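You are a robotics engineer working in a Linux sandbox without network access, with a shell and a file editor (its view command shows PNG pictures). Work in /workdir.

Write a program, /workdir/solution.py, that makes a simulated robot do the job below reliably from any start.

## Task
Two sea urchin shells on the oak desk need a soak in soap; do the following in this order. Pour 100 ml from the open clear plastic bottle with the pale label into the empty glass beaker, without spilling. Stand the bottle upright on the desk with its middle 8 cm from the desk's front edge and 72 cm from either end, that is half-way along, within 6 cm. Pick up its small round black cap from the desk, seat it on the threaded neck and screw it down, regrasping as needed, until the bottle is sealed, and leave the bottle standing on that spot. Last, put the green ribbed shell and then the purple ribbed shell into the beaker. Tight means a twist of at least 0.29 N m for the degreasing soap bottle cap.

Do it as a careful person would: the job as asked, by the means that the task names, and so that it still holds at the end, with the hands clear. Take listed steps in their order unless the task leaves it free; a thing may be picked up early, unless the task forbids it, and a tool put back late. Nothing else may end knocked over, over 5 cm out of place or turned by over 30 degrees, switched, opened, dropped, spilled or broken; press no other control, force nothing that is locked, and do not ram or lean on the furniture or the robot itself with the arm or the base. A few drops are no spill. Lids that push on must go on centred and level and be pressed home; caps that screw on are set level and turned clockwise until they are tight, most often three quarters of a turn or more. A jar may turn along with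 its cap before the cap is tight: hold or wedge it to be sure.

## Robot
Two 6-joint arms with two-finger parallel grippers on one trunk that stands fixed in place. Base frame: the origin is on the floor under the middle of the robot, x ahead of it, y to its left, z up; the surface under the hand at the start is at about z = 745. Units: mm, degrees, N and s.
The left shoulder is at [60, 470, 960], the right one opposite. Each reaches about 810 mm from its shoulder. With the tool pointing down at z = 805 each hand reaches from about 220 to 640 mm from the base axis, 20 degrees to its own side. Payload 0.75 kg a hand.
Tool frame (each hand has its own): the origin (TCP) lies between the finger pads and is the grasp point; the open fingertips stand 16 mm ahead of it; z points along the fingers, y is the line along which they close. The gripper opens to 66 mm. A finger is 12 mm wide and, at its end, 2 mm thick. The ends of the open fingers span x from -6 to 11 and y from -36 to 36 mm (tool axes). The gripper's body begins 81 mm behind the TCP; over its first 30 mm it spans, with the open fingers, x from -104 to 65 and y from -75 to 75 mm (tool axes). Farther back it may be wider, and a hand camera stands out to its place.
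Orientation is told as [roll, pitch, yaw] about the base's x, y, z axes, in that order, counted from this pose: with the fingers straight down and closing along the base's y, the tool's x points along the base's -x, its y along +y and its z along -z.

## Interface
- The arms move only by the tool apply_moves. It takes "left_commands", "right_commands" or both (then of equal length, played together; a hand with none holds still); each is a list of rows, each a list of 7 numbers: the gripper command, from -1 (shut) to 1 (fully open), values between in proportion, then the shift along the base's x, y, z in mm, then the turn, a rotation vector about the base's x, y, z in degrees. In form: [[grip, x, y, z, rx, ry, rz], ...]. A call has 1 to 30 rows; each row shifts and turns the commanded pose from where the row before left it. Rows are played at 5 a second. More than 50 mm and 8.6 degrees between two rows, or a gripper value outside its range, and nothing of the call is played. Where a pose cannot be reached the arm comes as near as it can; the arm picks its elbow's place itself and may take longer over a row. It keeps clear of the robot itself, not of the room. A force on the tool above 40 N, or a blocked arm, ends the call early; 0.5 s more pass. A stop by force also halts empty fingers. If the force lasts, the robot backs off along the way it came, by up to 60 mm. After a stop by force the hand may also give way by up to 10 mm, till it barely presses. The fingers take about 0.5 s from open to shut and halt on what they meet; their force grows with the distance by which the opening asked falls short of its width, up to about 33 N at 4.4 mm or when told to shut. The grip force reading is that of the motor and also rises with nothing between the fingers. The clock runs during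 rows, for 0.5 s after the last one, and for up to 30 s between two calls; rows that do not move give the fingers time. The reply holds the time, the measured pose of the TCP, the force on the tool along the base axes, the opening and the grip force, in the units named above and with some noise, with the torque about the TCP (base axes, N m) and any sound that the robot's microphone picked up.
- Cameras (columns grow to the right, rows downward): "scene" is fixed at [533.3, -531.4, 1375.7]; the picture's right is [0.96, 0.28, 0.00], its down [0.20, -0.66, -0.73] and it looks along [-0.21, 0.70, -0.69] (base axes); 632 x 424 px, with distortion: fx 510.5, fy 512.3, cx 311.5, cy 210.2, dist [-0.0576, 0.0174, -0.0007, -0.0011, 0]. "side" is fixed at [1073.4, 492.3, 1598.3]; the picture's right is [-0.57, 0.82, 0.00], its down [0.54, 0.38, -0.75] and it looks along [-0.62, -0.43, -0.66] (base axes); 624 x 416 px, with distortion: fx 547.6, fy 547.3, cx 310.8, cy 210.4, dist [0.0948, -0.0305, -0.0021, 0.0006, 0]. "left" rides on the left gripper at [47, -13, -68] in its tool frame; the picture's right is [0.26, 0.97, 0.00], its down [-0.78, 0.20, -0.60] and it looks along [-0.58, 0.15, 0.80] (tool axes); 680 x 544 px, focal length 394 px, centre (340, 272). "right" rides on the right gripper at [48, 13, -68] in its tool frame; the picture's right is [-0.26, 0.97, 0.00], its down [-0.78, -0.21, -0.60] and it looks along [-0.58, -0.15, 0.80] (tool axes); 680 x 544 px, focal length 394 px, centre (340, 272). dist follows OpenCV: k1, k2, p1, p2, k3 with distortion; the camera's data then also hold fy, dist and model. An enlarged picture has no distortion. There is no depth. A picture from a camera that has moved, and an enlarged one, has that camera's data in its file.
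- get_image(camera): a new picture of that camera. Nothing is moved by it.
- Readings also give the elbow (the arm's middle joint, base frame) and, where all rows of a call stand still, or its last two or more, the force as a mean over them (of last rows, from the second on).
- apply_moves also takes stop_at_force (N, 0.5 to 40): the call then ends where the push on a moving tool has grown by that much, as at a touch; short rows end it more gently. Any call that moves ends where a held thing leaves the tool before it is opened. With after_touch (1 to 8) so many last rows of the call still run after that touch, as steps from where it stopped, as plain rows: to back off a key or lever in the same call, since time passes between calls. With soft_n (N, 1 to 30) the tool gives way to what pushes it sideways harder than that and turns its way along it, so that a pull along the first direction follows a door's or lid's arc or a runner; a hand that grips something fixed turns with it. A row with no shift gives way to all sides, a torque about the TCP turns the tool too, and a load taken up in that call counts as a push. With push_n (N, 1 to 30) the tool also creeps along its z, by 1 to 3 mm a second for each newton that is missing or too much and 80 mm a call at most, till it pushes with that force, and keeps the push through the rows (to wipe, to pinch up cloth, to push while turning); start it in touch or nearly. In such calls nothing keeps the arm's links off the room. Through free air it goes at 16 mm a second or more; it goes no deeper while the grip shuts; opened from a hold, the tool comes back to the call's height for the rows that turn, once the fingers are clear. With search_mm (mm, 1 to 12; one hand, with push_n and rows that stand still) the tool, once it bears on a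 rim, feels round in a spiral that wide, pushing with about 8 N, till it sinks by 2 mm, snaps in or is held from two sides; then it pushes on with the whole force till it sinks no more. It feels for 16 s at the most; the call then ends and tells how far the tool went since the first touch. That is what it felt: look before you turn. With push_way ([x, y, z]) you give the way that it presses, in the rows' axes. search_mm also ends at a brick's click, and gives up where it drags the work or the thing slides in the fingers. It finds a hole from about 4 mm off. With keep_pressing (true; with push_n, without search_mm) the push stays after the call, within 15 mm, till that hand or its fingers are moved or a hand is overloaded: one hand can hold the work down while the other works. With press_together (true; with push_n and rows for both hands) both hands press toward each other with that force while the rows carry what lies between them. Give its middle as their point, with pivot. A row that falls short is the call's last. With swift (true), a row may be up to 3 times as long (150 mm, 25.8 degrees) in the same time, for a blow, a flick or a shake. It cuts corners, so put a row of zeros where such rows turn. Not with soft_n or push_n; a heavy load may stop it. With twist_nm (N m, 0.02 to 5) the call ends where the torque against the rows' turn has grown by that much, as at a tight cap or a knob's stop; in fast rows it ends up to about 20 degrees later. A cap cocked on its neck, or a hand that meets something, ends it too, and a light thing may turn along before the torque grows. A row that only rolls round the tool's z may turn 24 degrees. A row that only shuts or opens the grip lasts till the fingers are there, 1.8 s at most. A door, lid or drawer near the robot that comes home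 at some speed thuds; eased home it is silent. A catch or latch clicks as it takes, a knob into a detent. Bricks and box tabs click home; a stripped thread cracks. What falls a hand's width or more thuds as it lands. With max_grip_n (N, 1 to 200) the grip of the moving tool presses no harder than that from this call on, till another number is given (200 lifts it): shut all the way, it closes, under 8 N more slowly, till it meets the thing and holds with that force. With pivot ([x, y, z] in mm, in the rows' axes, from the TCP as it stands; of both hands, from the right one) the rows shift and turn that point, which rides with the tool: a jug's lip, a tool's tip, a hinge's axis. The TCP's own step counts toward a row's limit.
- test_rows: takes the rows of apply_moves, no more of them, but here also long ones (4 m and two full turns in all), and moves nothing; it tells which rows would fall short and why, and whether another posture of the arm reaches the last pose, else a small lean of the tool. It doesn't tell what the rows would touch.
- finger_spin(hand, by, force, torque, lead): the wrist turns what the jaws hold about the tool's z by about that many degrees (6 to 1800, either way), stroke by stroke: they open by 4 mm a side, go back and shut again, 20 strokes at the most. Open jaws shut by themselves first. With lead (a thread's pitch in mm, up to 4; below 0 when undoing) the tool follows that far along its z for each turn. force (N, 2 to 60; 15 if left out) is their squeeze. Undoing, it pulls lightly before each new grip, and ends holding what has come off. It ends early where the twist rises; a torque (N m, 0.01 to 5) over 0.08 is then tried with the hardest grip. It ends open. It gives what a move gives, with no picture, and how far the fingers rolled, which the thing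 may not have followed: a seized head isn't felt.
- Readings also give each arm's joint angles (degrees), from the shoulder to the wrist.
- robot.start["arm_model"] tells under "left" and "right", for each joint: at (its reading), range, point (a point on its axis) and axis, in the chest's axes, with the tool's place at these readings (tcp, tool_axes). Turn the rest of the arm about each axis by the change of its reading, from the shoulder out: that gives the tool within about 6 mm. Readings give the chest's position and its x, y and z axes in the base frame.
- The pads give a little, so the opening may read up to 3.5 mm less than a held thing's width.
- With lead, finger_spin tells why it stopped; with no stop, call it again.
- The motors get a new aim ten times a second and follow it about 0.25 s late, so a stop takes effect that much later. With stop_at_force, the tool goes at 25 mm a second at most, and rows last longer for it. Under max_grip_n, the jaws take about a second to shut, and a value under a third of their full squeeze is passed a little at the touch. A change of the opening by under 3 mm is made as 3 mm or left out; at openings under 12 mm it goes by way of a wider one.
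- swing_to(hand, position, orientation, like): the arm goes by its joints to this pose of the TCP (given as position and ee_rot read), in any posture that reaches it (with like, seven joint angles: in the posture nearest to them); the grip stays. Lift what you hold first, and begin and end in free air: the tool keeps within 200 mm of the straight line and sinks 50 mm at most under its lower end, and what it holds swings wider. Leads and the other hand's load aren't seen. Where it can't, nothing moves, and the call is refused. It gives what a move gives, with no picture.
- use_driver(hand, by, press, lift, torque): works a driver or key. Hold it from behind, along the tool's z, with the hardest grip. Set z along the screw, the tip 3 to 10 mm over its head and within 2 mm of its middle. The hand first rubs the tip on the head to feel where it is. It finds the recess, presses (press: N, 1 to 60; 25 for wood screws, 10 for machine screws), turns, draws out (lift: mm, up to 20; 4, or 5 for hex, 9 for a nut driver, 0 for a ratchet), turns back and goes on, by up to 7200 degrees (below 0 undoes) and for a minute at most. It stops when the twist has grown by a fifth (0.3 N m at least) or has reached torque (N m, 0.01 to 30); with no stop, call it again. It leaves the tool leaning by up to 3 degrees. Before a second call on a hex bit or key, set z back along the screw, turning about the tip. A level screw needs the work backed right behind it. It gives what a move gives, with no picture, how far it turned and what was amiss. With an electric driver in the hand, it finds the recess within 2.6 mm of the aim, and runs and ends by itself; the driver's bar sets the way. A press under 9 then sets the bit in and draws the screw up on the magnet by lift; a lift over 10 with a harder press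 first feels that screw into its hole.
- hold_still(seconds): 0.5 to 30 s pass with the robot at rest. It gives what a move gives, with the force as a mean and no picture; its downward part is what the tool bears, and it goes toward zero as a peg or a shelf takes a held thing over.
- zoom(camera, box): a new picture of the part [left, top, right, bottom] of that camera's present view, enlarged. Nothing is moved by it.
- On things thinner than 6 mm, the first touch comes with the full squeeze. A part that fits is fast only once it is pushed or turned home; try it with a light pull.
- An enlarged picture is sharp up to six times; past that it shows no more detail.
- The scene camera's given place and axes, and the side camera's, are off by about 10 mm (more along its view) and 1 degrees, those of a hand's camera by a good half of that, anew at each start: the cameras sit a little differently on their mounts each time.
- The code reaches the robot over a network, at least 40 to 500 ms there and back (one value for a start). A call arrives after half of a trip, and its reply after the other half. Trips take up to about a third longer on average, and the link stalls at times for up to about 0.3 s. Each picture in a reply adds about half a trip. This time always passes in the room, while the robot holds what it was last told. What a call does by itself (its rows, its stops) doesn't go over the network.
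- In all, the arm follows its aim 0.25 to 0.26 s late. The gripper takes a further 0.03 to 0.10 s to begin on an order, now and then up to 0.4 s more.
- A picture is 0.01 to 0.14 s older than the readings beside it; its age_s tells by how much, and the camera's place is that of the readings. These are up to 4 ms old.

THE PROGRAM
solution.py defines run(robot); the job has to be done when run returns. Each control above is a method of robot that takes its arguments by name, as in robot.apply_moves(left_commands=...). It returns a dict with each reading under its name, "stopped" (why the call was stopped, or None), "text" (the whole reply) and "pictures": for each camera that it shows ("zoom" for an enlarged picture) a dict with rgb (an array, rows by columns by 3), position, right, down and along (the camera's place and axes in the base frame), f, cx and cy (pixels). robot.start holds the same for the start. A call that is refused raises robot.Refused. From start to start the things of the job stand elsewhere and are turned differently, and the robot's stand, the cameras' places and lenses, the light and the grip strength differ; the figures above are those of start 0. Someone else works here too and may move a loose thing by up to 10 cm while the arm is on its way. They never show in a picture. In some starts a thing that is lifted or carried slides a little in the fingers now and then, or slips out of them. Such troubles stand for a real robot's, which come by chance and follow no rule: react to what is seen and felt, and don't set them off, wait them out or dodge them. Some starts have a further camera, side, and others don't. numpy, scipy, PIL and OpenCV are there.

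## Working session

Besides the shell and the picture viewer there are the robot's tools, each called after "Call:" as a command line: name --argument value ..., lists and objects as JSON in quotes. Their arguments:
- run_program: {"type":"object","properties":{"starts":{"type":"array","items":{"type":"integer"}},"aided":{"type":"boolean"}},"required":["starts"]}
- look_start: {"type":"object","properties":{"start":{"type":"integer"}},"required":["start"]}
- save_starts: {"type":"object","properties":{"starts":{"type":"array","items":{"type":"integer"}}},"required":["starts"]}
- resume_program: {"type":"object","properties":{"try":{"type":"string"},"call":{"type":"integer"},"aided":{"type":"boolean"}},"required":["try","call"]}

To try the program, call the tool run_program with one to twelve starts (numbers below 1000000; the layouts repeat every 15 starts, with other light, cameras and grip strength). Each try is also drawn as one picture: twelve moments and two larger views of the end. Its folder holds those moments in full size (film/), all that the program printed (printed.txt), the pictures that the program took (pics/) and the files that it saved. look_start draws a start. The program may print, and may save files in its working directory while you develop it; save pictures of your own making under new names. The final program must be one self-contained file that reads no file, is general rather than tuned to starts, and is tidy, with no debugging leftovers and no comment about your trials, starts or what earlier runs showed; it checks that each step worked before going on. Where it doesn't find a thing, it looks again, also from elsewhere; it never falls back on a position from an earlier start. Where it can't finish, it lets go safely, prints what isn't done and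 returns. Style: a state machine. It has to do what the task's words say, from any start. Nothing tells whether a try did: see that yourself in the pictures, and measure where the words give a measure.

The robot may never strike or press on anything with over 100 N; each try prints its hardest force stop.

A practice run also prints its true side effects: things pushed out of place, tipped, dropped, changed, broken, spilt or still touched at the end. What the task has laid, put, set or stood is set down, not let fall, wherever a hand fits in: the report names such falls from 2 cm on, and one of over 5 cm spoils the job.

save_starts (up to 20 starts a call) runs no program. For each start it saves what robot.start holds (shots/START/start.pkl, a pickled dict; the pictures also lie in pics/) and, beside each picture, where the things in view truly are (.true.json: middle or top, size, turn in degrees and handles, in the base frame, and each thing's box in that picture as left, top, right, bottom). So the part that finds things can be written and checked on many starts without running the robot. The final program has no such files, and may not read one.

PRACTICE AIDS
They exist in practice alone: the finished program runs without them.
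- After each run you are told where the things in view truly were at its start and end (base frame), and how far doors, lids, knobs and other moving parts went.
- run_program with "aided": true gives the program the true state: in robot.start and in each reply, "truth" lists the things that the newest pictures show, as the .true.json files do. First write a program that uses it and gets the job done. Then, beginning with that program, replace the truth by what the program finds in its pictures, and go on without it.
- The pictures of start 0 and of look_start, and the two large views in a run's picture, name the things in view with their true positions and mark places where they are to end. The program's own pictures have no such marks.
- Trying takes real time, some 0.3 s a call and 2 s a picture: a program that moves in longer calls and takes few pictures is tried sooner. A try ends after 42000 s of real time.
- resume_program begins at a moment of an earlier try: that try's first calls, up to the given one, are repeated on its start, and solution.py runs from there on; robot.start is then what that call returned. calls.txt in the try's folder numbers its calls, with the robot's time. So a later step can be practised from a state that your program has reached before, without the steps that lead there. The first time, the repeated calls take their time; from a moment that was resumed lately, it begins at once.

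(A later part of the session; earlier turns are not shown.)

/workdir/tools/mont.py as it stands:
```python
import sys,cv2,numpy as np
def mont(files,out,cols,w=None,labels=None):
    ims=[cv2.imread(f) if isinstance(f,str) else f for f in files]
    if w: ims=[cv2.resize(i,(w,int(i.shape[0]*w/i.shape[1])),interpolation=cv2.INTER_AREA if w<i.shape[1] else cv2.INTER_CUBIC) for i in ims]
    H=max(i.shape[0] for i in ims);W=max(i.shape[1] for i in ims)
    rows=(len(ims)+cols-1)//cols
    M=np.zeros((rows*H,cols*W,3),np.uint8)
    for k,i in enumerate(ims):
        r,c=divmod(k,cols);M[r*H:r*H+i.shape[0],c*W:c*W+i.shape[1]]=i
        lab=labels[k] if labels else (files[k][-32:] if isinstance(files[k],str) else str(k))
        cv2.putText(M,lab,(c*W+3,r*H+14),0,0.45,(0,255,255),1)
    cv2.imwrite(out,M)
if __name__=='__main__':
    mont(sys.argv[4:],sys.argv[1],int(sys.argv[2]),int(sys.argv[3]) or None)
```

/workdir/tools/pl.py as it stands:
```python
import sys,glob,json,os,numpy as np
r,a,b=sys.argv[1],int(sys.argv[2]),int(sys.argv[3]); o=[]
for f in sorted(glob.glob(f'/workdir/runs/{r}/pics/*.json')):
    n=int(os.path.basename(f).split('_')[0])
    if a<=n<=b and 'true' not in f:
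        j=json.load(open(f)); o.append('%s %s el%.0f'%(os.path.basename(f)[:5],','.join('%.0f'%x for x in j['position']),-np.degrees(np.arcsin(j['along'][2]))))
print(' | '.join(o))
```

Call:
run_program --starts '[97,98,99,100,101,102,103,104,105,106,109,111]'

```text
start 97: the program ran to its end; ended at 850 s after 482 calls; force stops 0; side effects: none; picture: runs/036_start97/film.png
truly, at the start (base frame, mm): degreasing soap bottle middle [393.0, 246.0, 824.0], turned 46.0 degrees; lab beaker middle [525.0, 279.0, 792.0], turned -102.0 degrees; desk top top [640.0, 210.0, 745.0], turned -90.0 degrees; sea urchin shell middle [475.0, 21.0, 757.0], turned 90.0 degrees; sea urchin shell middle [554.0, 42.0, 757.0], turned -134.0 degrees; mouse mat middle [630.0, -250.0, 746.0], turned -94.0 degrees; degreasing soap bottle cap middle [380.0, 320.0, 753.0], turned -90.0 degrees
truly, at the end (base frame, mm): degreasing soap bottle middle [375.0, 193.0, 824.0], turned 36.0 degrees; lab beaker middle [525.0, 279.0, 792.0], turned -102.0 degrees; desk top top [640.0, 210.0, 745.0], turned -90.0 degrees; sea urchin shell middle [535.0, 271.0, 783.0], turned 86.0 degrees; sea urchin shell middle [507.0, 280.0, 785.0], turned -105.0 degrees; degreasing soap bottle cap middle [375.0, 193.0, 898.0], turned -40.0 degrees; folded invoice middle [435.0, 505.0, 745.0], its own corners [[321.0, 534.0, 745.0], [490.0, 401.0, 745.0], [549.0, 476.0, 745.0], [380.0, 609.0, 745.0]], 100% lying open; earbud case lid middle [389.0, 700.0, 765.0], turned to -0.0 degrees (shut 0.0, open 110.0); earbud case middle [390.0, 700.0, 753.0], turned -78.0 degrees; leaflet middle [510.0, 585.0, 745.0], its own corners [[406.0, 617.0, 745.0], [559.0, 488.0, 745.0],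 [614.0, 553.0, 745.0], [461.0, 682.0, 745.0]], 100% lying open
truly, parts that move: earbud case lid turns from 0 (shut) to 110 (open) degrees: -0 at the start, -0 to -0 on the way, -0 at the end; desk lamp shade turns from -10 (shut) to 45 (open) degrees: -0 at the start, -0 to -0 on the way, -0 at the end; desk lamp upper arm turns from -30 (shut) to 40 (open) degrees: -0 at the start, -0 to -0 on the way, -0 at the end; desk lamp lower arm turns from -30 (shut) to 20 (open) degrees: -0 at the start, -0 to -0 on the way, -0 at the end; desk lamp switch turns from 0 (shut) to 50 (open) degrees: -0 at the start, -0 to -0 on the way, -0 at the end; laptop lid turns from 0 (shut) to 125 (open) degrees: 97 at the start, 97 to 97 on the way, 97 at the end; laptop power button slides from 0 (shut) to 3 (open) mm: -0 at the start, -0 to -0 on the way, -0 at the end; right desk pedestal first drawer slides from 0 (shut) to 459 (open) mm: 0 at the start, 0 to 0 on the way, 0 at the end
Poured 96 ml.
Setback in screw_cap: the left arm was stopped: it did not follow its orders
Setback in screw_cap: the left arm was stopped: it did not follow its orders
Setback in take_shell: the purple shell has been moved
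The job is done.

start 98: the program ran to its end; ended at 880 s after 421 calls; force stops 0; side effects: none; picture: runs/036_start98/film.png
truly, at the start (base frame, mm): degreasing soap bottle middle [431.0, 148.0, 824.0], turned -82.0 degrees; lab beaker middle [541.0, 299.0, 792.0], turned 5.0 degrees; desk top top [640.0, 160.0, 745.0], turned -90.0 degrees; sea urchin shell middle [528.0, -48.0, 757.0], turned 167.0 degrees; sea urchin shell middle [463.0, 44.0, 757.0], turned 149.0 degrees; degreasing soap bottle cap middle [380.0, 270.0, 753.0], turned -90.0 degrees; folded invoice middle [435.0, 455.0, 745.0], its own corners [[321.0, 484.0, 745.0], [490.0, 351.0, 745.0], [549.0, 426.0, 745.0], [380.0, 559.0, 745.0]], 100% lying open; leaflet middle [510.0, 535.0, 745.0], its own corners [[406.0, 567.0, 745.0], [559.0, 438.0, 745.0], [614.0, 503.0, 745.0], [461.0, 632.0, 745.0]], 100% lying open
truly, at the end (base frame, mm): degreasing soap bottle middle [376.0, 149.0, 824.0], turned -97.0 degrees; lab beaker middle [541.0, 299.0, 792.0], turned 5.0 degrees; desk top top [640.0, 160.0, 745.0], turned -90.0 degrees; sea urchin shell middle [533.0, 304.0, 781.0], turned -166.0 degrees; sea urchin shell middle [558.0, 294.0, 786.0], turned 176.0 degrees; folded invoice middle [435.0, 455.0, 745.0], its own corners [[321.0, 484.0, 745.0], [490.0, 351.0, 745.0], [549.0, 426.0, 745.0], [380.0, 559.0, 745.0]], 100% lying open; earbud case lid middle [389.0, 650.0, 765.0], turned to -0.0 degrees (shut 0.0, open 110.0); degreasing soap bottle cap middle [376.0, 149.0, 899.0], turned -14.0 degrees; earbud case middle [390.0, 650.0, 753.0], turned -78.0 degrees; leaflet middle [510.0, 535.0, 745.0], its own corners [[406.0, 567.0, 745.0], [559.0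, 438.0, 745.0], [614.0, 503.0, 745.0], [461.0, 632.0, 745.0]], 100% lying open
truly, parts that move: earbud case lid turns from 0 (shut) to 110 (open) degrees: -0 at the start, -0 to -0 on the way, -0 at the end; laptop lid turns from 0 (shut) to 125 (open) degrees: 97 at the start, 97 to 97 on the way, 97 at the end; desk lamp shade turns from -10 (shut) to 45 (open) degrees: -0 at the start, -0 to -0 on the way, -0 at the end; desk lamp upper arm turns from -30 (shut) to 40 (open) degrees: -0 at the start, -0 to -0 on the way, -0 at the end; desk lamp lower arm turns from -30 (shut) to 20 (open) degrees: -0 at the start, -0 to -0 on the way, -0 at the end; laptop power button slides from 0 (shut) to 3 (open) mm: -0 at the start, -0 to -0 on the way, -0 at the end; right desk pedestal first drawer slides from 0 (shut) to 459 (open) mm: 0 at the start, 0 to 0 on the way, 0 at the end; wide monitor power button slides from 0 (shut) to 3 (open) mm: -0 at the start, -0 to -0 on the way, -0 at the end
Poured 96 ml.
Setback in take_shell: the green shell is no longer where it was
The job is done.

start 99: the program ran to its end; ended at 766 s after 414 calls; force stops 0; side effects: none; picture: runs/036_start99/film.png
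truly, at the start (base frame, mm): degreasing soap bottle middle [496.0, 107.0, 824.0], turned -128.0 degrees; lab beaker middle [587.0, 247.0, 792.0], turned -141.0 degrees; desk top top [690.0, 160.0, 745.0], turned -90.0 degrees; sea urchin shell middle [471.0, 0.0, 757.0], turned -169.0 degrees; sea urchin shell middle [546.0, -20.0, 757.0], turned -138.0 degrees; degreasing soap bottle cap middle [430.0, 270.0, 753.0], turned -90.0 degrees
truly, at the end (base frame, mm): degreasing soap bottle middle [432.0, 163.0, 824.0], turned -130.0 degrees; lab beaker middle [587.0, 247.0, 792.0], turned -141.0 degrees; desk top top [690.0, 160.0, 745.0], turned -90.0 degrees; sea urchin shell middle [597.0, 246.0, 782.0], turned -136.0 degrees; sea urchin shell middle [570.0, 247.0, 787.0], turned -108.0 degrees; earbud case lid middle [439.0, 650.0, 765.0], turned to -0.0 degrees (shut 0.0, open 110.0); folded invoice middle [485.0, 455.0, 745.0], its own corners [[371.0, 484.0, 745.0], [540.0, 351.0, 745.0], [599.0, 426.0, 745.0], [430.0, 559.0, 745.0]], 100% lying open; degreasing soap bottle cap middle [432.0, 163.0, 899.0], turned -22.0 degrees; earbud case middle [440.0, 650.0, 753.0], turned -78.0 degrees; leaflet middle [560.0, 535.0, 745.0], its own corners [[456.0, 567.0, 745.0], [609.0, 438.0, 745.0], [664.0, 503.0, 745.0], [511.0, 632.0, 745.0]], 100% lying open
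truly, parts that move: earbud case lid turns from 0 (shut) to 110 (open) degrees: -0 at the start, -0 to -0 on the way, -0 at the end; laptop lid turns from 0 (shut) to 125 (open) degrees: 97 at the start, 97 to 97 on the way, 97 at the end; laptop power button slides from 0 (shut) to 3 (open) mm: -0 at the start, -0 to -0 on the way, -0 at the end; wide monitor power button slides from 0 (shut) to 3 (open) mm: -0 at the start, -0 to -0 on the way, -0 at the end
Poured 102 ml.
The job is done.

start 100: the program ran to its end; ended at 818 s after 396 calls; force stops 0; side effects: none; picture: runs/036_start100/film.png
truly, at the start (base frame, mm): degreasing soap bottle middle [390.0, 48.0, 824.0], turned 37.0 degrees; lab beaker middle [433.0, 253.0, 792.0], turned -115.0 degrees; desk top top [590.0, 210.0, 745.0], turned -90.0 degrees; sea urchin shell middle [487.0, 0.0, 757.0], turned -124.0 degrees; sea urchin shell middle [428.0, 143.0, 757.0], turned 105.0 degrees; degreasing soap bottle cap middle [330.0, 320.0, 753.0], turned -90.0 degrees
truly, at the end (base frame, mm): degreasing soap bottle middle [308.0, 207.0, 824.0], turned 16.0 degrees; lab beaker middle [433.0, 253.0, 792.0], turned -115.0 degrees; desk top top [590.0, 210.0, 745.0], turned -90.0 degrees; sea urchin shell middle [430.0, 240.0, 780.0], turned -101.0 degrees; sea urchin shell middle [431.0, 266.0, 788.0], turned 122.0 degrees; degreasing soap bottle cap middle [308.0, 207.0, 899.0], turned 21.0 degrees; folded invoice middle [385.0, 505.0, 745.0], its own corners [[271.0, 534.0, 745.0], [441.0, 401.0, 745.0], [499.0, 476.0, 745.0], [330.0, 609.0, 745.0]], 100% lying open; earbud case lid middle [339.0, 700.0, 765.0], turned to -0.0 degrees (shut 0.0, open 110.0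); leaflet middle [460.0, 585.0, 745.0], its own corners [[356.0, 617.0, 745.0], [509.0, 488.0, 745.0], [564.0, 553.0, 745.0], [411.0, 682.0, 745.0]], 100% lying open; earbud case middle [340.0, 700.0, 753.0], turned -78.0 degrees
truly, parts that move: earbud case lid turns from 0 (shut) to 110 (open) degrees: -0 at the start, -0 to -0 on the way, -0 at the end; desk lamp shade turns from -10 (shut) to 45 (open) degrees: -0 at the start, -0 to -0 on the way, -0 at the end; laptop lid turns from 0 (shut) to 125 (open) degrees: 97 at the start, 97 to 97 on the way, 97 at the end; desk lamp lower arm turns from -30 (shut) to 20 (open) degrees: -0 at the start, -0 to -0 on the way, -0 at the end; desk lamp switch turns from 0 (shut) to 50 (open) degrees: -0 at the start, -0 to -0 on the way, -0 at the end; laptop power button slides from 0 (shut) to 3 (open) mm: -0 at the start, -0 to -0 on the way, -0 at the end; wide monitor power button slides from 0 (shut) to 3 (open) mm: -0 at the start, -0 to -0 on the way, -0 at the end
Poured 98 ml.
The job is done.

start 101: the program ran to its end; ended at 776 s after 405 calls; force stops 0; side effects: none; picture: runs/036_start101/film.png
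truly, at the start (base frame, mm): degreasing soap bottle middle [427.0, -188.0, 824.0], turned -167.0 degrees; lab beaker middle [521.0, -63.0, 792.0], turned 96.0 degrees; desk top top [566.0, -269.0, 745.0], turned -135.0 degrees; sea urchin shell middle [337.0, -248.0, 757.0], turned -33.0 degrees; sea urchin shell middle [418.0, -291.0, 757.0], turned -135.0 degrees; degreasing soap bottle cap middle [460.0, -7.0, 753.0], turned -135.0 degrees; wide monitor middle [678.0, -508.0, 981.0], turned -135.0 degrees; keyboard middle [552.0, -332.0, 753.0], turned -134.0 degrees; china chick middle [654.0, -449.0, 766.0], turned -135.0 degrees; computer mouse middle [283.0, -608.0, 767.0], turned -65.0 degrees; mouse mat middle [233.0, -587.0, 746.0], turned -139.0 degrees
truly, at the end (base frame, mm): degreasing soap bottle middle [382.0, -80.0, 824.0], turned -130.0 degrees; lab beaker middle [521.0, -63.0, 792.0], turned 96.0 degrees; desk top top [566.0, -269.0, 745.0], turned -135.0 degrees; sea urchin shell middle [512.0, -67.0, 782.0], turned -7.0 degrees; sea urchin shell middle [534.0, -51.0, 786.0], turned -99.0 degrees; computer mouse middle [283.0, -608.0, 767.0], turned -65.0 degrees; mouse mat middle [233.0, -587.0, 746.0], turned -139.0 degrees; wide monitor power button middle [402.0, -756.0, 861.0], slid to -0.0 (shut 0.0, open 3.0); wide monitor middle [678.0, -508.0, 981.0], turned -135.0 degrees
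truly, parts that move: earbud case lid turns from 0 (shut) to 110 (open) degrees: -0 at the start, -0 to -0 on the way, -0 at the end; desk lamp shade turns from -10 (shut) to 45 (open) degrees: -0 at the start, -0 to -0 on the way, -0 at the end; wide monitor power button slides from 0 (shut) to 3 (open) mm: -0 at the start, -0 to -0 on the way, -0 at the end; laptop power button slides from 0 (shut) to 3 (open) mm: -0 at the start, -0 to -0 on the way, -0 at the end
Poured 96 ml.
The job is done.

start 102: the program ran to its end; ended at 856 s after 419 calls; force stops 0; side effects: none; picture: runs/036_start102/film.png
truly, at the start (base frame, mm): degreasing soap bottle middle [392.0, -66.0, 824.0], turned -62.0 degrees; lab beaker middle [606.0, -68.0, 792.0], turned 69.0 degrees; desk top top [672.0, -163.0, 745.0], turned -135.0 degrees; sea urchin shell middle [405.0, -285.0, 757.0], turned -108.0 degrees; sea urchin shell middle [535.0, -176.0, 757.0], turned 130.0 degrees; degreasing soap bottle cap middle [566.0, 99.0, 753.0], turned -135.0 degrees
truly, at the end (base frame, mm): degreasing soap bottle middle [466.0, 31.0, 824.0], turned -62.0 degrees; lab beaker middle [606.0, -68.0, 792.0], turned 69.0 degrees; desk top top [672.0, -163.0, 745.0], turned -135.0 degrees; sea urchin shell middle [616.0, -60.0, 782.0], turned -91.0 degrees; sea urchin shell middle [593.0, -75.0, 787.0], turned 136.0 degrees; desk lamp shade middle [439.0, -749.0, 1059.0], turned to -0.0 degrees (shut -10.0, open 45.0); computer mouse middle [389.0, -502.0, 767.0], turned -65.0 degrees; mouse mat middle [339.0, -481.0, 746.0], turned -139.0 degrees; wide monitor power button middle [508.0, -650.0, 861.0], slid to -0.0 (shut 0.0, open 3.0); desk lamp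 lower arm middle [385.0, -831.0, 930.0], turned to -0.0 degrees (shut -30.0, open 20.0); desk lamp switch middle [367.0, -770.0, 783.0], turned to -0.0 degrees (shut 0.0, open 50.0)
truly, parts that move: desk lamp shade turns from -10 (shut) to 45 (open) degrees: -0 at the start, -0 to -0 on the way, -0 at the end; desk lamp lower arm turns from -30 (shut) to 20 (open) degrees: -0 at the start, -0 to -0 on the way, -0 at the end; desk lamp switch turns from 0 (shut) to 50 (open) degrees: -0 at the start, -0 to -0 on the way, -0 at the end; desk lamp upper arm turns from -30 (shut) to 40 (open) degrees: -0 at the start, -0 to -0 on the way, -0 at the end; wide monitor power button slides from 0 (shut) to 3 (open) mm: -0 at the start, -0 to -0 on the way, -0 at the end; earbud case lid turns from 0 (shut) to 110 (open) degrees: -0 at the start, -0 to -0 on the way, -0 at the end; right desk pedestal second drawer slides from 0 (shut) to 459 (open) mm: 0 at the start, 0 to 0 on the way, 0 at the end
Poured 98 ml.
Setback in take_shell: the purple shell is no longer where it was
The job is done.

start 103: the program ran to its end; ended at 788 s after 391 calls; force stops 0; side effects: none; picture: runs/036_start103/film.png
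truly, at the start (base frame, mm): degreasing soap bottle middle [384.0, 169.0, 824.0], turned -142.0 degrees; lab beaker middle [501.0, 187.0, 792.0], turned -95.0 degrees; desk top top [590.0, 160.0, 745.0], turned -90.0 degrees; sea urchin shell middle [433.0, -16.0, 757.0], turned -133.0 degrees; sea urchin shell middle [511.0, 99.0, 757.0], turned 83.0 degrees; degreasing soap bottle cap middle [330.0, 270.0, 753.0], turned -90.0 degrees; folded invoice middle [385.0, 455.0, 745.0], its own corners [[271.0, 484.0, 745.0], [440.0, 351.0, 745.0], [499.0, 426.0, 745.0], [330.0, 559.0, 745.0]], 100% lying open
truly, at the end (base frame, mm): degreasing soap bottle middle [332.0, 157.0, 824.0], turned -164.0 degrees; lab beaker middle [501.0, 187.0, 792.0], turned -95.0 degrees; desk top top [590.0, 160.0, 745.0], turned -90.0 degrees; sea urchin shell middle [506.0, 175.0, 781.0], turned -131.0 degrees; sea urchin shell middle [497.0, 200.0, 787.0], turned 32.0 degrees; folded invoice middle [385.0, 455.0, 745.0], its own corners [[271.0, 484.0, 745.0], [440.0, 351.0, 745.0], [499.0, 426.0, 745.0], [330.0, 559.0, 745.0]], 100% lying open; earbud case lid middle [339.0, 650.0, 765.0], turned to -0.0 degrees (shut 0.0, open 110.0); degreasing soap bottle cap middle [332.0, 157.0, 899.0], turned -12.0 degrees; earbud case middle [340.0, 650.0, 753.0], turned -78.0 degrees; leaflet middle [460.0, 535.0, 745.0], its own corners [[356.0, 567.0, 745.0], [509.0, 438.0, 745.0], [564.0, 503.0, 745.0], [411.0, 632.0, 745.0]], 100% lying open
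truly, parts that move: earbud case lid turns from 0 (shut) to 110 (open) degrees: -0 at the start, -0 to -0 on the way, -0 at the end; desk lamp lower arm turns from -30 (shut) to 20 (open) degrees: -0 at the start, -0 to -0 on the way, -0 at the end; desk lamp switch turns from 0 (shut) to 50 (open) degrees: -0 at the start, -0 to -0 on the way, -0 at the end; laptop power button slides from 0 (shut) to 3 (open) mm: -0 at the start, -0 to -0 on the way, -0 at the end; laptop lid turns from 0 (shut) to 125 (open) degrees: 97 at the start, 97 to 97 on the way, 97 at the end
Poured 98 ml.
The job is done.

start 104: the program ran to its end; ended at 742 s after 408 calls; force stops 0; side effects: none; picture: runs/036_start104/film.png
truly, at the start (base frame, mm): degreasing soap bottle middle [323.0, 75.0, 824.0], turned 89.0 degrees; lab beaker middle [461.0, 258.0, 792.0], turned 29.0 degrees; desk top top [590.0, 210.0, 745.0], turned -90.0 degrees; sea urchin shell middle [420.0, 58.0, 757.0], turned 84.0 degrees; sea urchin shell middle [497.0, 110.0, 757.0], turned -126.0 degrees; degreasing soap bottle cap middle [330.0, 320.0, 753.0], turned -90.0 degrees; folded invoice middle [385.0, 505.0, 745.0], its own corners [[271.0, 534.0, 745.0], [440.0, 401.0, 745.0], [499.0, 476.0, 745.0], [330.0, 609.0, 745.0]], 100% lying open; mouse mat middle [580.0, -250.0, 746.0], turned -94.0 degrees; leaflet middle [460.0, 585.0, 745.0], its own corners [[356.0, 617.0, 745.0], [509.0, 488.0, 745.0], [564.0, 553.0, 745.0], [411.0, 682.0, 745.0]], 100% lying open; computer mouse middle [630.0, -230.0, 767.0], turned -20.0 degrees
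truly, at the end (base frame, mm): degreasing soap bottle middle [331.0, 202.0, 824.0], turned 95.0 degrees; lab beaker middle [461.0, 258.0, 792.0], turned 29.0 degrees; desk top top [590.0, 210.0, 745.0], turned -90.0 degrees; sea urchin shell middle [473.0, 261.0, 782.0], turned 101.0 degrees; sea urchin shell middle [448.0, 254.0, 789.0], turned -93.0 degrees; degreasing soap bottle cap middle [331.0, 202.0, 899.0], turned -30.0 degrees; folded invoice middle [385.0, 505.0, 745.0], its own corners [[271.0, 534.0, 745.0], [440.0, 401.0, 745.0], [499.0, 476.0, 745.0], [330.0, 609.0, 745.0]], 100% lying open; earbud case lid middle [339.0, 700.0, 765.0], turned to -0.0 degrees (shut 0.0, open 110.0); leaflet middle [460.0, 585.0, 745.0], its own corners [[356.0, 617.0, 745.0], [509.0, 488.0, 745.0], [564.0, 553.0, 745.0], [411.0, 682.0, 745.0]], 100% lying open; earbud case middle [340.0, 700.0, 753.0], turned -78.0 degrees
truly, parts that move: earbud case lid turns from 0 (shut) to 110 (open) degrees: -0 at the start, -0 to -0 on the way, -0 at the end; wide monitor power button slides from 0 (shut) to 3 (open) mm: -0 at the start, -0 to -0 on the way, -0 at the end; desk lamp shade turns from -10 (shut) to 45 (open) degrees: -0 at the start, -0 to -0 on the way, -0 at the end; laptop lid turns from 0 (shut) to 125 (open) degrees: 97 at the start, 97 to 97 on the way, 97 at the end; desk lamp lower arm turns from -30 (shut) to 20 (open) degrees: -0 at the start, -0 to -0 on the way, -0 at the end; desk lamp switch turns from 0 (shut) to 50 (open) degrees: -0 at the start, -0 to -0 on the way, -0 at the end; laptop power button slides from 0 (shut) to 3 (open) mm: -0 at the start, -0 to -0 on the way, -0 at the end
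Poured 104 ml.
The job is done.

start 105: the program ran to its end; ended at 961 s after 433 calls; force stops 0; side effects: none; picture: runs/036_start105/film.png
truly, at the start (base frame, mm): degreasing soap bottle middle [459.0, -39.0, 824.0], turned 43.0 degrees; lab beaker middle [625.0, 99.0, 792.0], turned -152.0 degrees; desk top top [672.0, -92.0, 745.0], turned -135.0 degrees; sea urchin shell middle [450.0, -164.0, 757.0], turned 66.0 degrees; sea urchin shell middle [523.0, -81.0, 757.0], turned 39.0 degrees; degreasing soap bottle cap middle [566.0, 170.0, 753.0], turned -135.0 degrees; mouse mat middle [339.0, -410.0, 746.0], turned -139.0 degrees; keyboard middle [658.0, -156.0, 753.0], turned -134.0 degrees; computer mouse middle [389.0, -431.0, 767.0], turned -65.0 degrees
truly, at the end (base frame, mm): degreasing soap bottle middle [483.0, 92.0, 824.0], turned 49.0 degrees; lab beaker middle [625.0, 99.0, 792.0], turned -152.0 degrees; desk top top [672.0, -92.0, 745.0], turned -135.0 degrees; sea urchin shell middle [626.0, 108.0, 781.0], turned 119.0 degrees; sea urchin shell middle [622.0, 83.0, 787.0], turned 43.0 degrees; desk lamp shade middle [439.0, -678.0, 1059.0], turned to -0.0 degrees (shut -10.0, open 45.0); wide monitor power button middle [508.0, -579.0, 861.0], slid to -0.0 (shut 0.0, open 3.0); desk lamp lower arm middle [385.0, -760.0, 930.0], turned to -0.0 degrees (shut -30.0, open 20.0); computer mouse middle [389.0, -431.0, 767.0], turned -65.0 degrees; mouse mat middle [339.0, -410.0, 746.0], turned -139.0 degrees; desk lamp switch middle [367.0, -699.0, 783.0], turned to -0.0 degrees (shut 0.0, open 50.0); desk lamp middle [407.0, -739.0, 770.0], turned -135.0 degrees
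truly, parts that move: desk lamp shade turns from -10 (shut) to 45 (open) degrees: -0 at the start, -0 to -0 on the way, -0 at the end; desk lamp lower arm turns from -30 (shut) to 20 (open) degrees: -0 at the start, -0 to -0 on the way, -0 at the end; desk lamp switch turns from 0 (shut) to 50 (open) degrees: -0 at the start, -0 to -0 on the way, -0 at the end; desk lamp upper arm turns from -30 (shut) to 40 (open) degrees: -0 at the start, -0 to -0 on the way, -0 at the end; wide monitor power button slides from 0 (shut) to 3 (open) mm: -0 at the start, -0 to -0 on the way, -0 at the end; earbud case lid turns from 0 (shut) to 110 (open) degrees: -0 at the start, -0 to -0 on the way, -0 at the end
Poured 96 ml.
The job is done.

start 106: the program ran to its end; ended at 908 s after 473 calls; force stops 0; side effects: none; picture: runs/036_start106/film.png
truly, at the start (base frame, mm): degreasing soap bottle middle [397.0, 89.0, 824.0], turned 49.0 degrees; lab beaker middle [510.0, 349.0, 792.0], turned -56.0 degrees; desk top top [640.0, 210.0, 745.0], turned -90.0 degrees; sea urchin shell middle [506.0, -53.0, 757.0], turned -96.0 degrees; sea urchin shell middle [555.0, 114.0, 757.0], turned 70.0 degrees; degreasing soap bottle cap middle [380.0, 320.0, 753.0], turned -90.0 degrees
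truly, at the end (base frame, mm): degreasing soap bottle middle [372.0, 193.0, 824.0], turned 54.0 degrees; lab beaker middle [510.0, 349.0, 792.0], turned -56.0 degrees; desk top top [640.0, 210.0, 745.0], turned -90.0 degrees; sea urchin shell middle [501.0, 354.0, 783.0], turned -61.0 degrees; sea urchin shell middle [526.0, 342.0, 787.0], turned 81.0 degrees; degreasing soap bottle cap middle [372.0, 193.0, 899.0], turned 10.0 degrees; folded invoice middle [435.0, 505.0, 745.0], its own corners [[321.0, 534.0, 745.0], [490.0, 401.0, 745.0], [549.0, 476.0, 745.0], [380.0, 609.0, 745.0]], 100% lying open; earbud case lid middle [389.0, 700.0, 765.0], turned to -0.0 degrees (shut 0.0, open 110.0); leaflet middle [510.0, 585.0, 745.0], its own corners [[406.0, 617.0, 745.0], [559.0, 488.0, 745.0], [614.0, 553.0, 745.0], [461.0, 682.0, 745.0]], 100% lying open; earbud case middle [390.0, 700.0, 753.0], turned -78.0 degrees
truly, parts that move: earbud case lid turns from 0 (shut) to 110 (open) degrees: -0 at the start, -0 to -0 on the way, -0 at the end; desk lamp switch turns from 0 (shut) to 50 (open) degrees: -0 at the start, -0 to -0 on the way, -0 at the end; laptop lid turns from 0 (shut) to 125 (open) degrees: 97 at the start, 97 to 97 on the way, 97 at the end; laptop power button slides from 0 (shut) to 3 (open) mm: -0 at the start, -0 to -0 on the way, -0 at the end; wide monitor power button slides from 0 (shut) to 3 (open) mm: -0 at the start, -0 to -0 on the way, -0 at the end
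Poured 101 ml.
Setback in seat_cap: the cap has slid in the fingers
The job is done.

start 109: the program ran to its end; ended at 718 s after 370 calls; force stops 0; side effects: none; picture: runs/036_start109/film.png
truly, at the start (base frame, mm): degreasing soap bottle middle [449.0, 250.0, 824.0], turned -173.0 degrees; lab beaker middle [534.0, 135.0, 792.0], turned 9.0 degrees; desk top top [640.0, 160.0, 745.0], turned -90.0 degrees; sea urchin shell middle [458.0, -26.0, 757.0], turned -39.0 degrees; sea urchin shell middle [425.0, 85.0, 757.0], turned -5.0 degrees; folded invoice middle [435.0, 455.0, 745.0], its own corners [[321.0, 484.0, 745.0], [490.0, 351.0, 745.0], [549.0, 426.0, 745.0], [380.0, 559.0, 745.0]], 100% lying open; degreasing soap bottle cap middle [380.0, 270.0, 753.0], turned -90.0 degrees; leaflet middle [510.0, 535.0, 745.0], its own corners [[406.0, 567.0, 745.0], [559.0, 438.0, 745.0], [614.0, 503.0, 745.0], [461.0, 632.0, 745.0]], 100% lying open; earbud case lid middle [389.0, 650.0, 765.0], turned to -0.0 degrees (shut 0.0, open 110.0); earbud case middle [390.0, 650.0, 753.0], turned -78.0 degrees
truly, at the end (base frame, mm): degreasing soap bottle middle [381.0, 161.0, 824.0], turned -165.0 degrees; lab beaker middle [534.0, 135.0, 792.0], turned 9.0 degrees; desk top top [640.0, 160.0, 745.0], turned -90.0 degrees; sea urchin shell middle [542.0, 126.0, 780.0], turned -23.0 degrees; sea urchin shell middle [527.0, 146.0, 788.0], turned -6.0 degrees; folded invoice middle [435.0, 455.0, 745.0], its own corners [[321.0, 484.0, 745.0], [490.0, 351.0, 745.0], [549.0, 426.0, 745.0], [380.0, 559.0, 745.0]], 100% lying open; degreasing soap bottle cap middle [381.0, 161.0, 899.0], turned -11.0 degrees; earbud case lid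 middle [389.0, 650.0, 765.0], turned to -0.0 degrees (shut 0.0, open 110.0); earbud case middle [390.0, 650.0, 753.0], turned -78.0 degrees; leaflet middle [510.0, 535.0, 745.0], its own corners [[406.0, 567.0, 745.0], [559.0, 438.0, 745.0], [614.0, 503.0, 745.0], [461.0, 632.0, 745.0]], 100% lying open
truly, parts that move: earbud case lid turns from 0 (shut) to 110 (open) degrees: -0 at the start, -0 to -0 on the way, -0 at the end; laptop lid turns from 0 (shut) to 125 (open) degrees: 97 at the start, 97 to 97 on the way, 97 at the end; laptop power button slides from 0 (shut) to 3 (open) mm: -0 at the start, -0 to -0 on the way, -0 at the end; wide monitor power button slides from 0 (shut) to 3 (open) mm: -0 at the start, -0 to -0 on the way, -0 at the end
Poured 97 ml.
The job is done.

start 111: the program ran to its end; ended at 1034 s after 551 calls; force stops 0; side effects: none; picture: runs/036_start111/film.png
truly, at the start (base frame, mm): degreasing soap bottle middle [439.0, -120.0, 824.0], turned 2.0 degrees; lab beaker middle [601.0, -107.0, 792.0], turned 41.0 degrees; desk top top [672.0, -163.0, 745.0], turned -135.0 degrees; sea urchin shell middle [438.0, -282.0, 757.0], turned 111.0 degrees; sea urchin shell middle [522.0, -185.0, 757.0], turned -111.0 degrees; degreasing soap bottle cap middle [566.0, 99.0, 753.0], turned -135.0 degrees; mouse mat middle [339.0, -481.0, 746.0], turned -139.0 degrees; computer mouse middle [389.0, -502.0, 767.0], turned -65.0 degrees; keyboard middle [658.0, -226.0, 753.0], turned -134.0 degrees
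truly, at the end (base frame, mm): degreasing soap bottle middle [488.0, 17.0, 824.0], turned -12.0 degrees; lab beaker middle [601.0, -107.0, 792.0], turned 41.0 degrees; desk top top [672.0, -163.0, 745.0], turned -135.0 degrees; sea urchin shell middle [592.0, -103.0, 782.0], turned 103.0 degrees; sea urchin shell middle [618.0, -108.0, 787.0], turned -88.0 degrees; desk lamp shade middle [439.0, -749.0, 1059.0], turned to -0.0 degrees (shut -10.0, open 45.0); computer mouse middle [389.0, -502.0, 767.0], turned -65.0 degrees; mouse mat middle [339.0, -481.0, 746.0], turned -139.0 degrees; wide monitor power button middle [508.0, -650.0, 861.0], slid to -0.0 (shut 0.0, open 3.0); desk lamp lower arm middle [385.0, -831.0, 930.0], turned to -0.0 degrees (shut -30.0, open 20.0); desk lamp switch middle [367.0, -770.0, 783.0], turned to -0.0 degrees (shut 0.0, open 50.0)
truly, parts that move: desk lamp shade turns from -10 (shut) to 45 (open) degrees: -0 at the start, -0 to -0 on the way, -0 at the end; desk lamp lower arm turns from -30 (shut) to 20 (open) degrees: -0 at the start, -0 to -0 on the way, -0 at the end; desk lamp switch turns from 0 (shut) to 50 (open) degrees: -0 at the start, -0 to -0 on the way, -0 at the end; desk lamp upper arm turns from -30 (shut) to 40 (open) degrees: -0 at the start, -0 to -0 on the way, -0 at the end; wide monitor power button slides from 0 (shut) to 3 (open) mm: -0 at the start, -0 to -0 on the way, -0 at the end; earbud case lid turns from 0 (shut) to 110 (open) degrees: -0 at the start, -0 to -0 on the way, -0 at the end
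Setback in pour: the beaker no longer shows what was in it
Setback in pour: no soap is seen in the beaker
Poured 98 ml.
The job is done.
```

```bash
cd /workdir; sort -k4 -n /tmp/memlog.txt | tail -2; pkill -f memlog; pkill -f 'seq 1 500'; fs=""; for s in 97 98 99 100 101 102 103 104 105 106 109 111; do fs="$fs $(ls runs/036_start$s/pics/*zoom.png | tail -1)"; done; python tools/mont.py view/m.png 4 480 $fs; ls runs/036_start111/pics | grep png | sed 's/.png//; s/_//' | tr '\n' ' ' | cut -c 380-2200
```

```text
22:20:19 Mem: 3984 3309 289 13 620 675
22:23:59 Mem: 3984 3402 275 13 542 582
2right 164right 166right 170left 171zoom 173left 182left 183zoom 186left 187zoom 189zoom 191zoom 194zoom 196zoom 198zoom 200zoom 202zoom 204zoom 206zoom 208zoom 210zoom 212zoom 214zoom 216zoom 218zoom 220zoom 223zoom 225zoom 227zoom 229zoom 231zoom 242left 246left 250left 255left 258right 260right 265left 266zoom 268left 271left 274left 275zoom 284left 285zoom 287zoom 289zoom 291zoom 294zoom 296zoom 298zoom 300zoom 302zoom 304zoom 306zoom 308zoom 310zoom 312zoom 314zoom 316zoom 318zoom 320zoom 322zoom 324zoom 326zoom 328zoom 330zoom 343right 346left 347zoom 350left 352left 355left 356zoom 358left 359zoom 361zoom 368right 370right 372right 374right 376right 378right 380right 382right 384right 399left 403right 409right 417right 429left 433left 436left 447left 450left 453left 462left 463left 466left 529right 532right 535right 537right 547right 553right 566right 568right 571right 573right 575right 582right 590right 599right 602right 
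```

View /workdir/view/m.png

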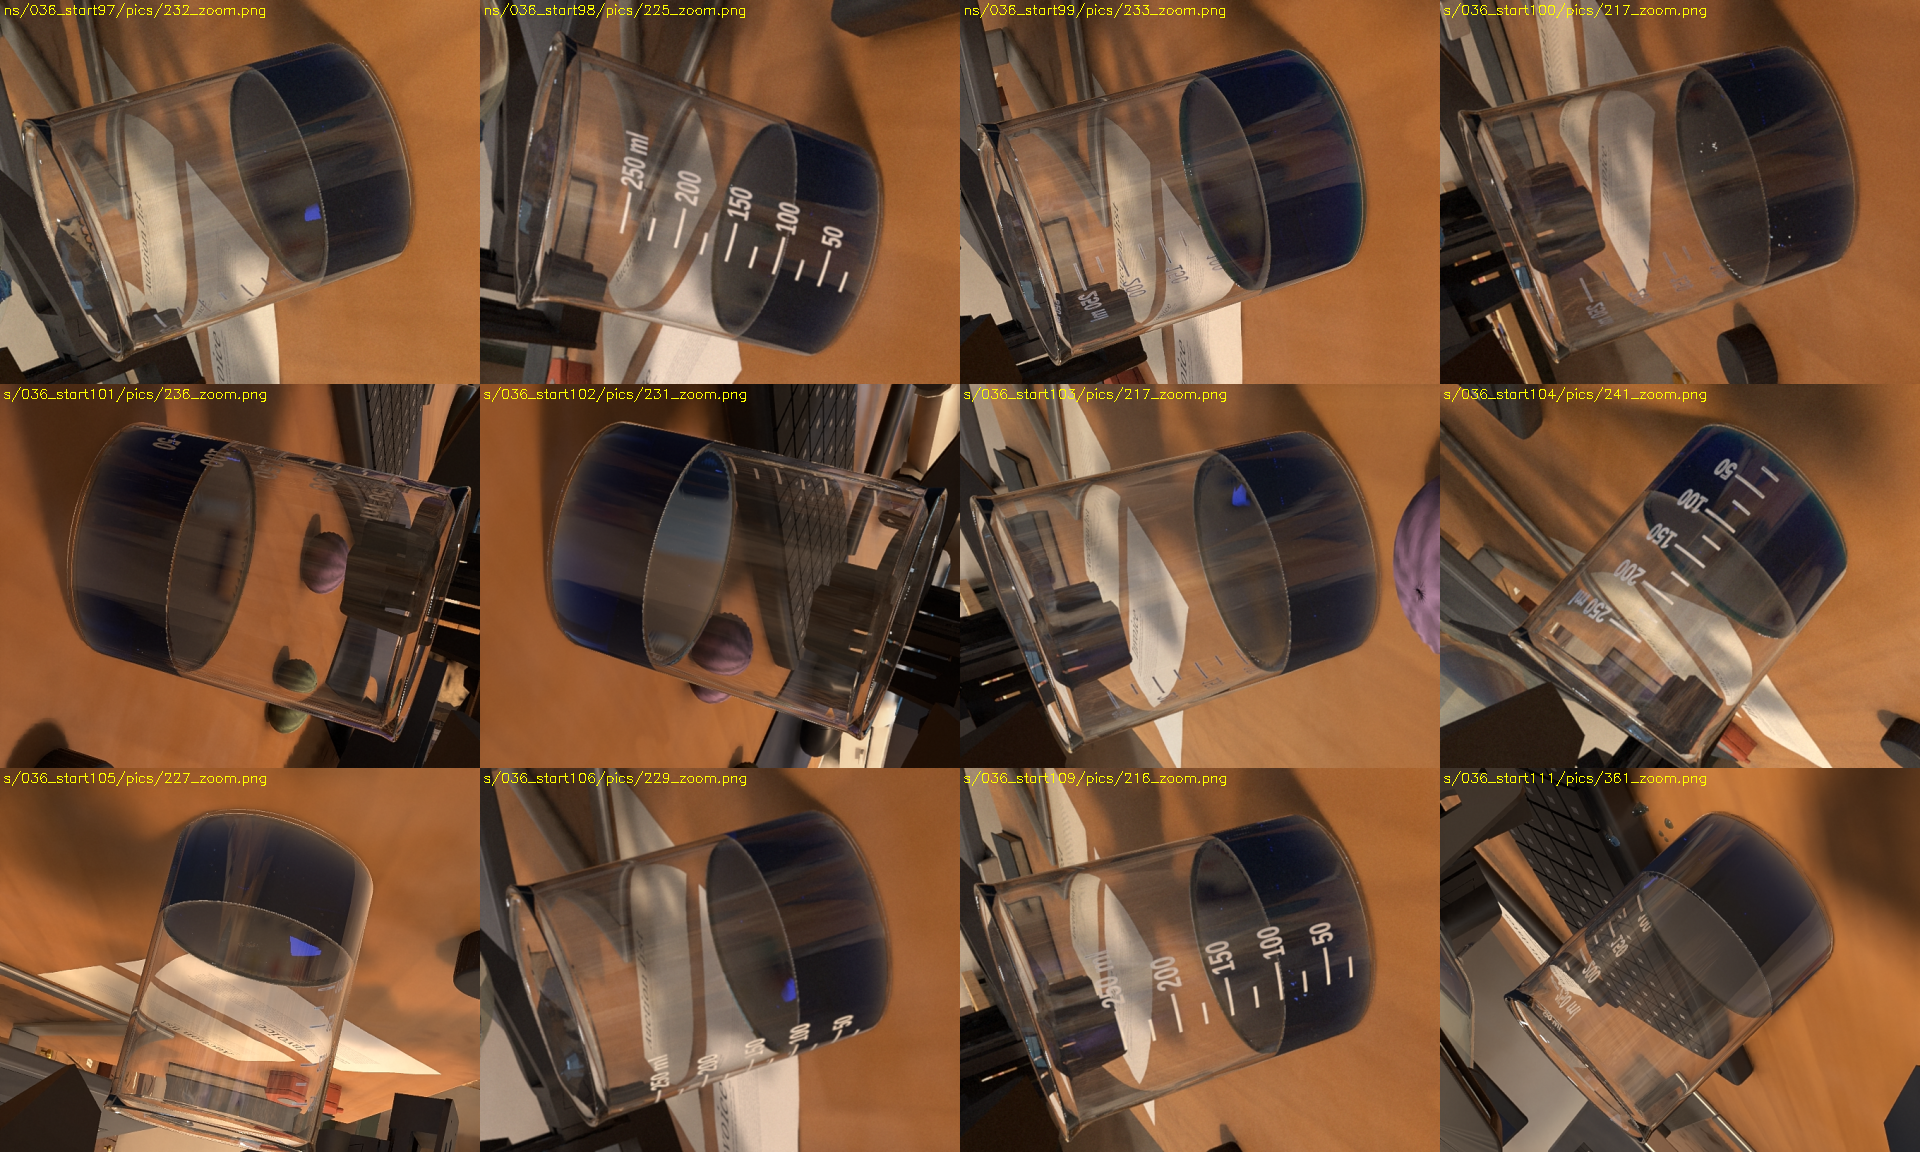

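```bash
cd /workdir && P=runs/036_start111/pics; python tools/mont.py view/m.png 4 480 $P/183_zoom.png $P/186_left.png $P/220_zoom.png $P/223_zoom.png $P/225_zoom.png $P/227_zoom.png $P/229_zoom.png $P/231_zoom.png $P/275_zoom.png $P/285_zoom.png $P/330_zoom.png $P/356_zoom.png; python tools/pl.py 036_start111 183 187; python tools/pl.py 036_start111 284 285;  python tools/pl.py 036_start111 358 359
```

```text
183_z 511,-18,1019 el66 | 186_l 604,112,857 el20 | 187_z 604,112,857 el20
284_l 597,106,858 el19 | 285_z 597,106,858 el19
358_l 341,-102,866 el8 | 359_z 341,-102,866 el8
```

View /workdir/view/m.png

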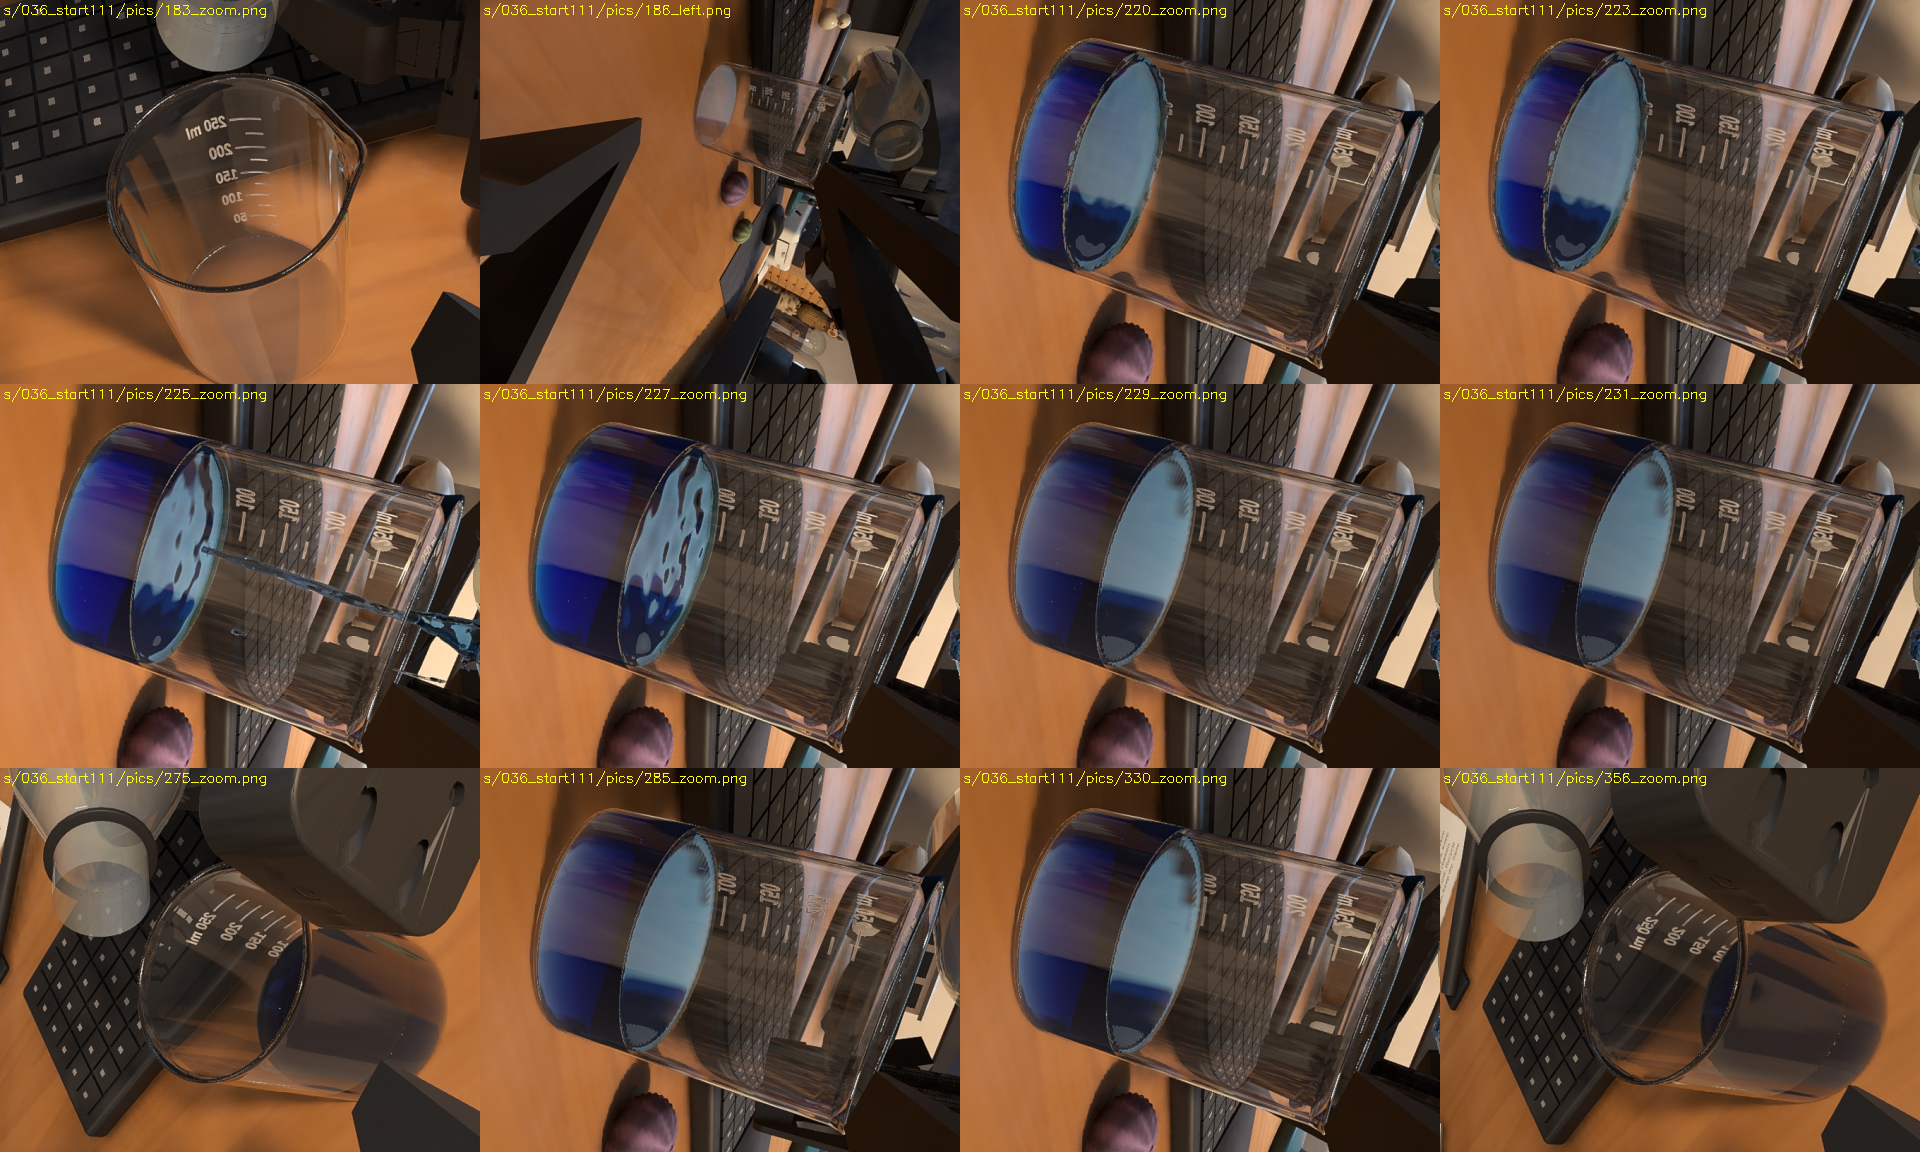

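```bash
cd /workdir && ls -t dev | head -40 | tr '\n' ' '; grep -l "Gauge" dev/*.py; P=runs/036_start111/pics; python tools/mont.py view/m.png 3 640 $P/242_left.png $P/250_left.png $P/255_left.png $P/268_left.png $P/352_left.png $P/358_left.png
```

```text
t_recal.py t_new.py t_cal2.py t_cal.py t_self.py t_el.py t_sl3.py mc.py t_gv3.py t_gv2.py t_gv.py t_fp.py t_views.py t_sl2.py t_sl.py __pycache__ t_neck8.py lib.py t_bk.py cache2 pics.py t_stat.py t_neck7.py t_neck6.py t_neck5.py t_neck4.py neck023b.pkl t_neck3.py t_neck2.py neck023.pkl t_neck.py t_mc3.py t_z.py t_k.py t_a.py t_f.py cache t_mc2.py t_g7.py t_g6.py dev/mc.py
dev/t_g7.py
dev/t_gauge.py
dev/t_gv.py
dev/t_gv2.py
dev/t_gv3.py
```

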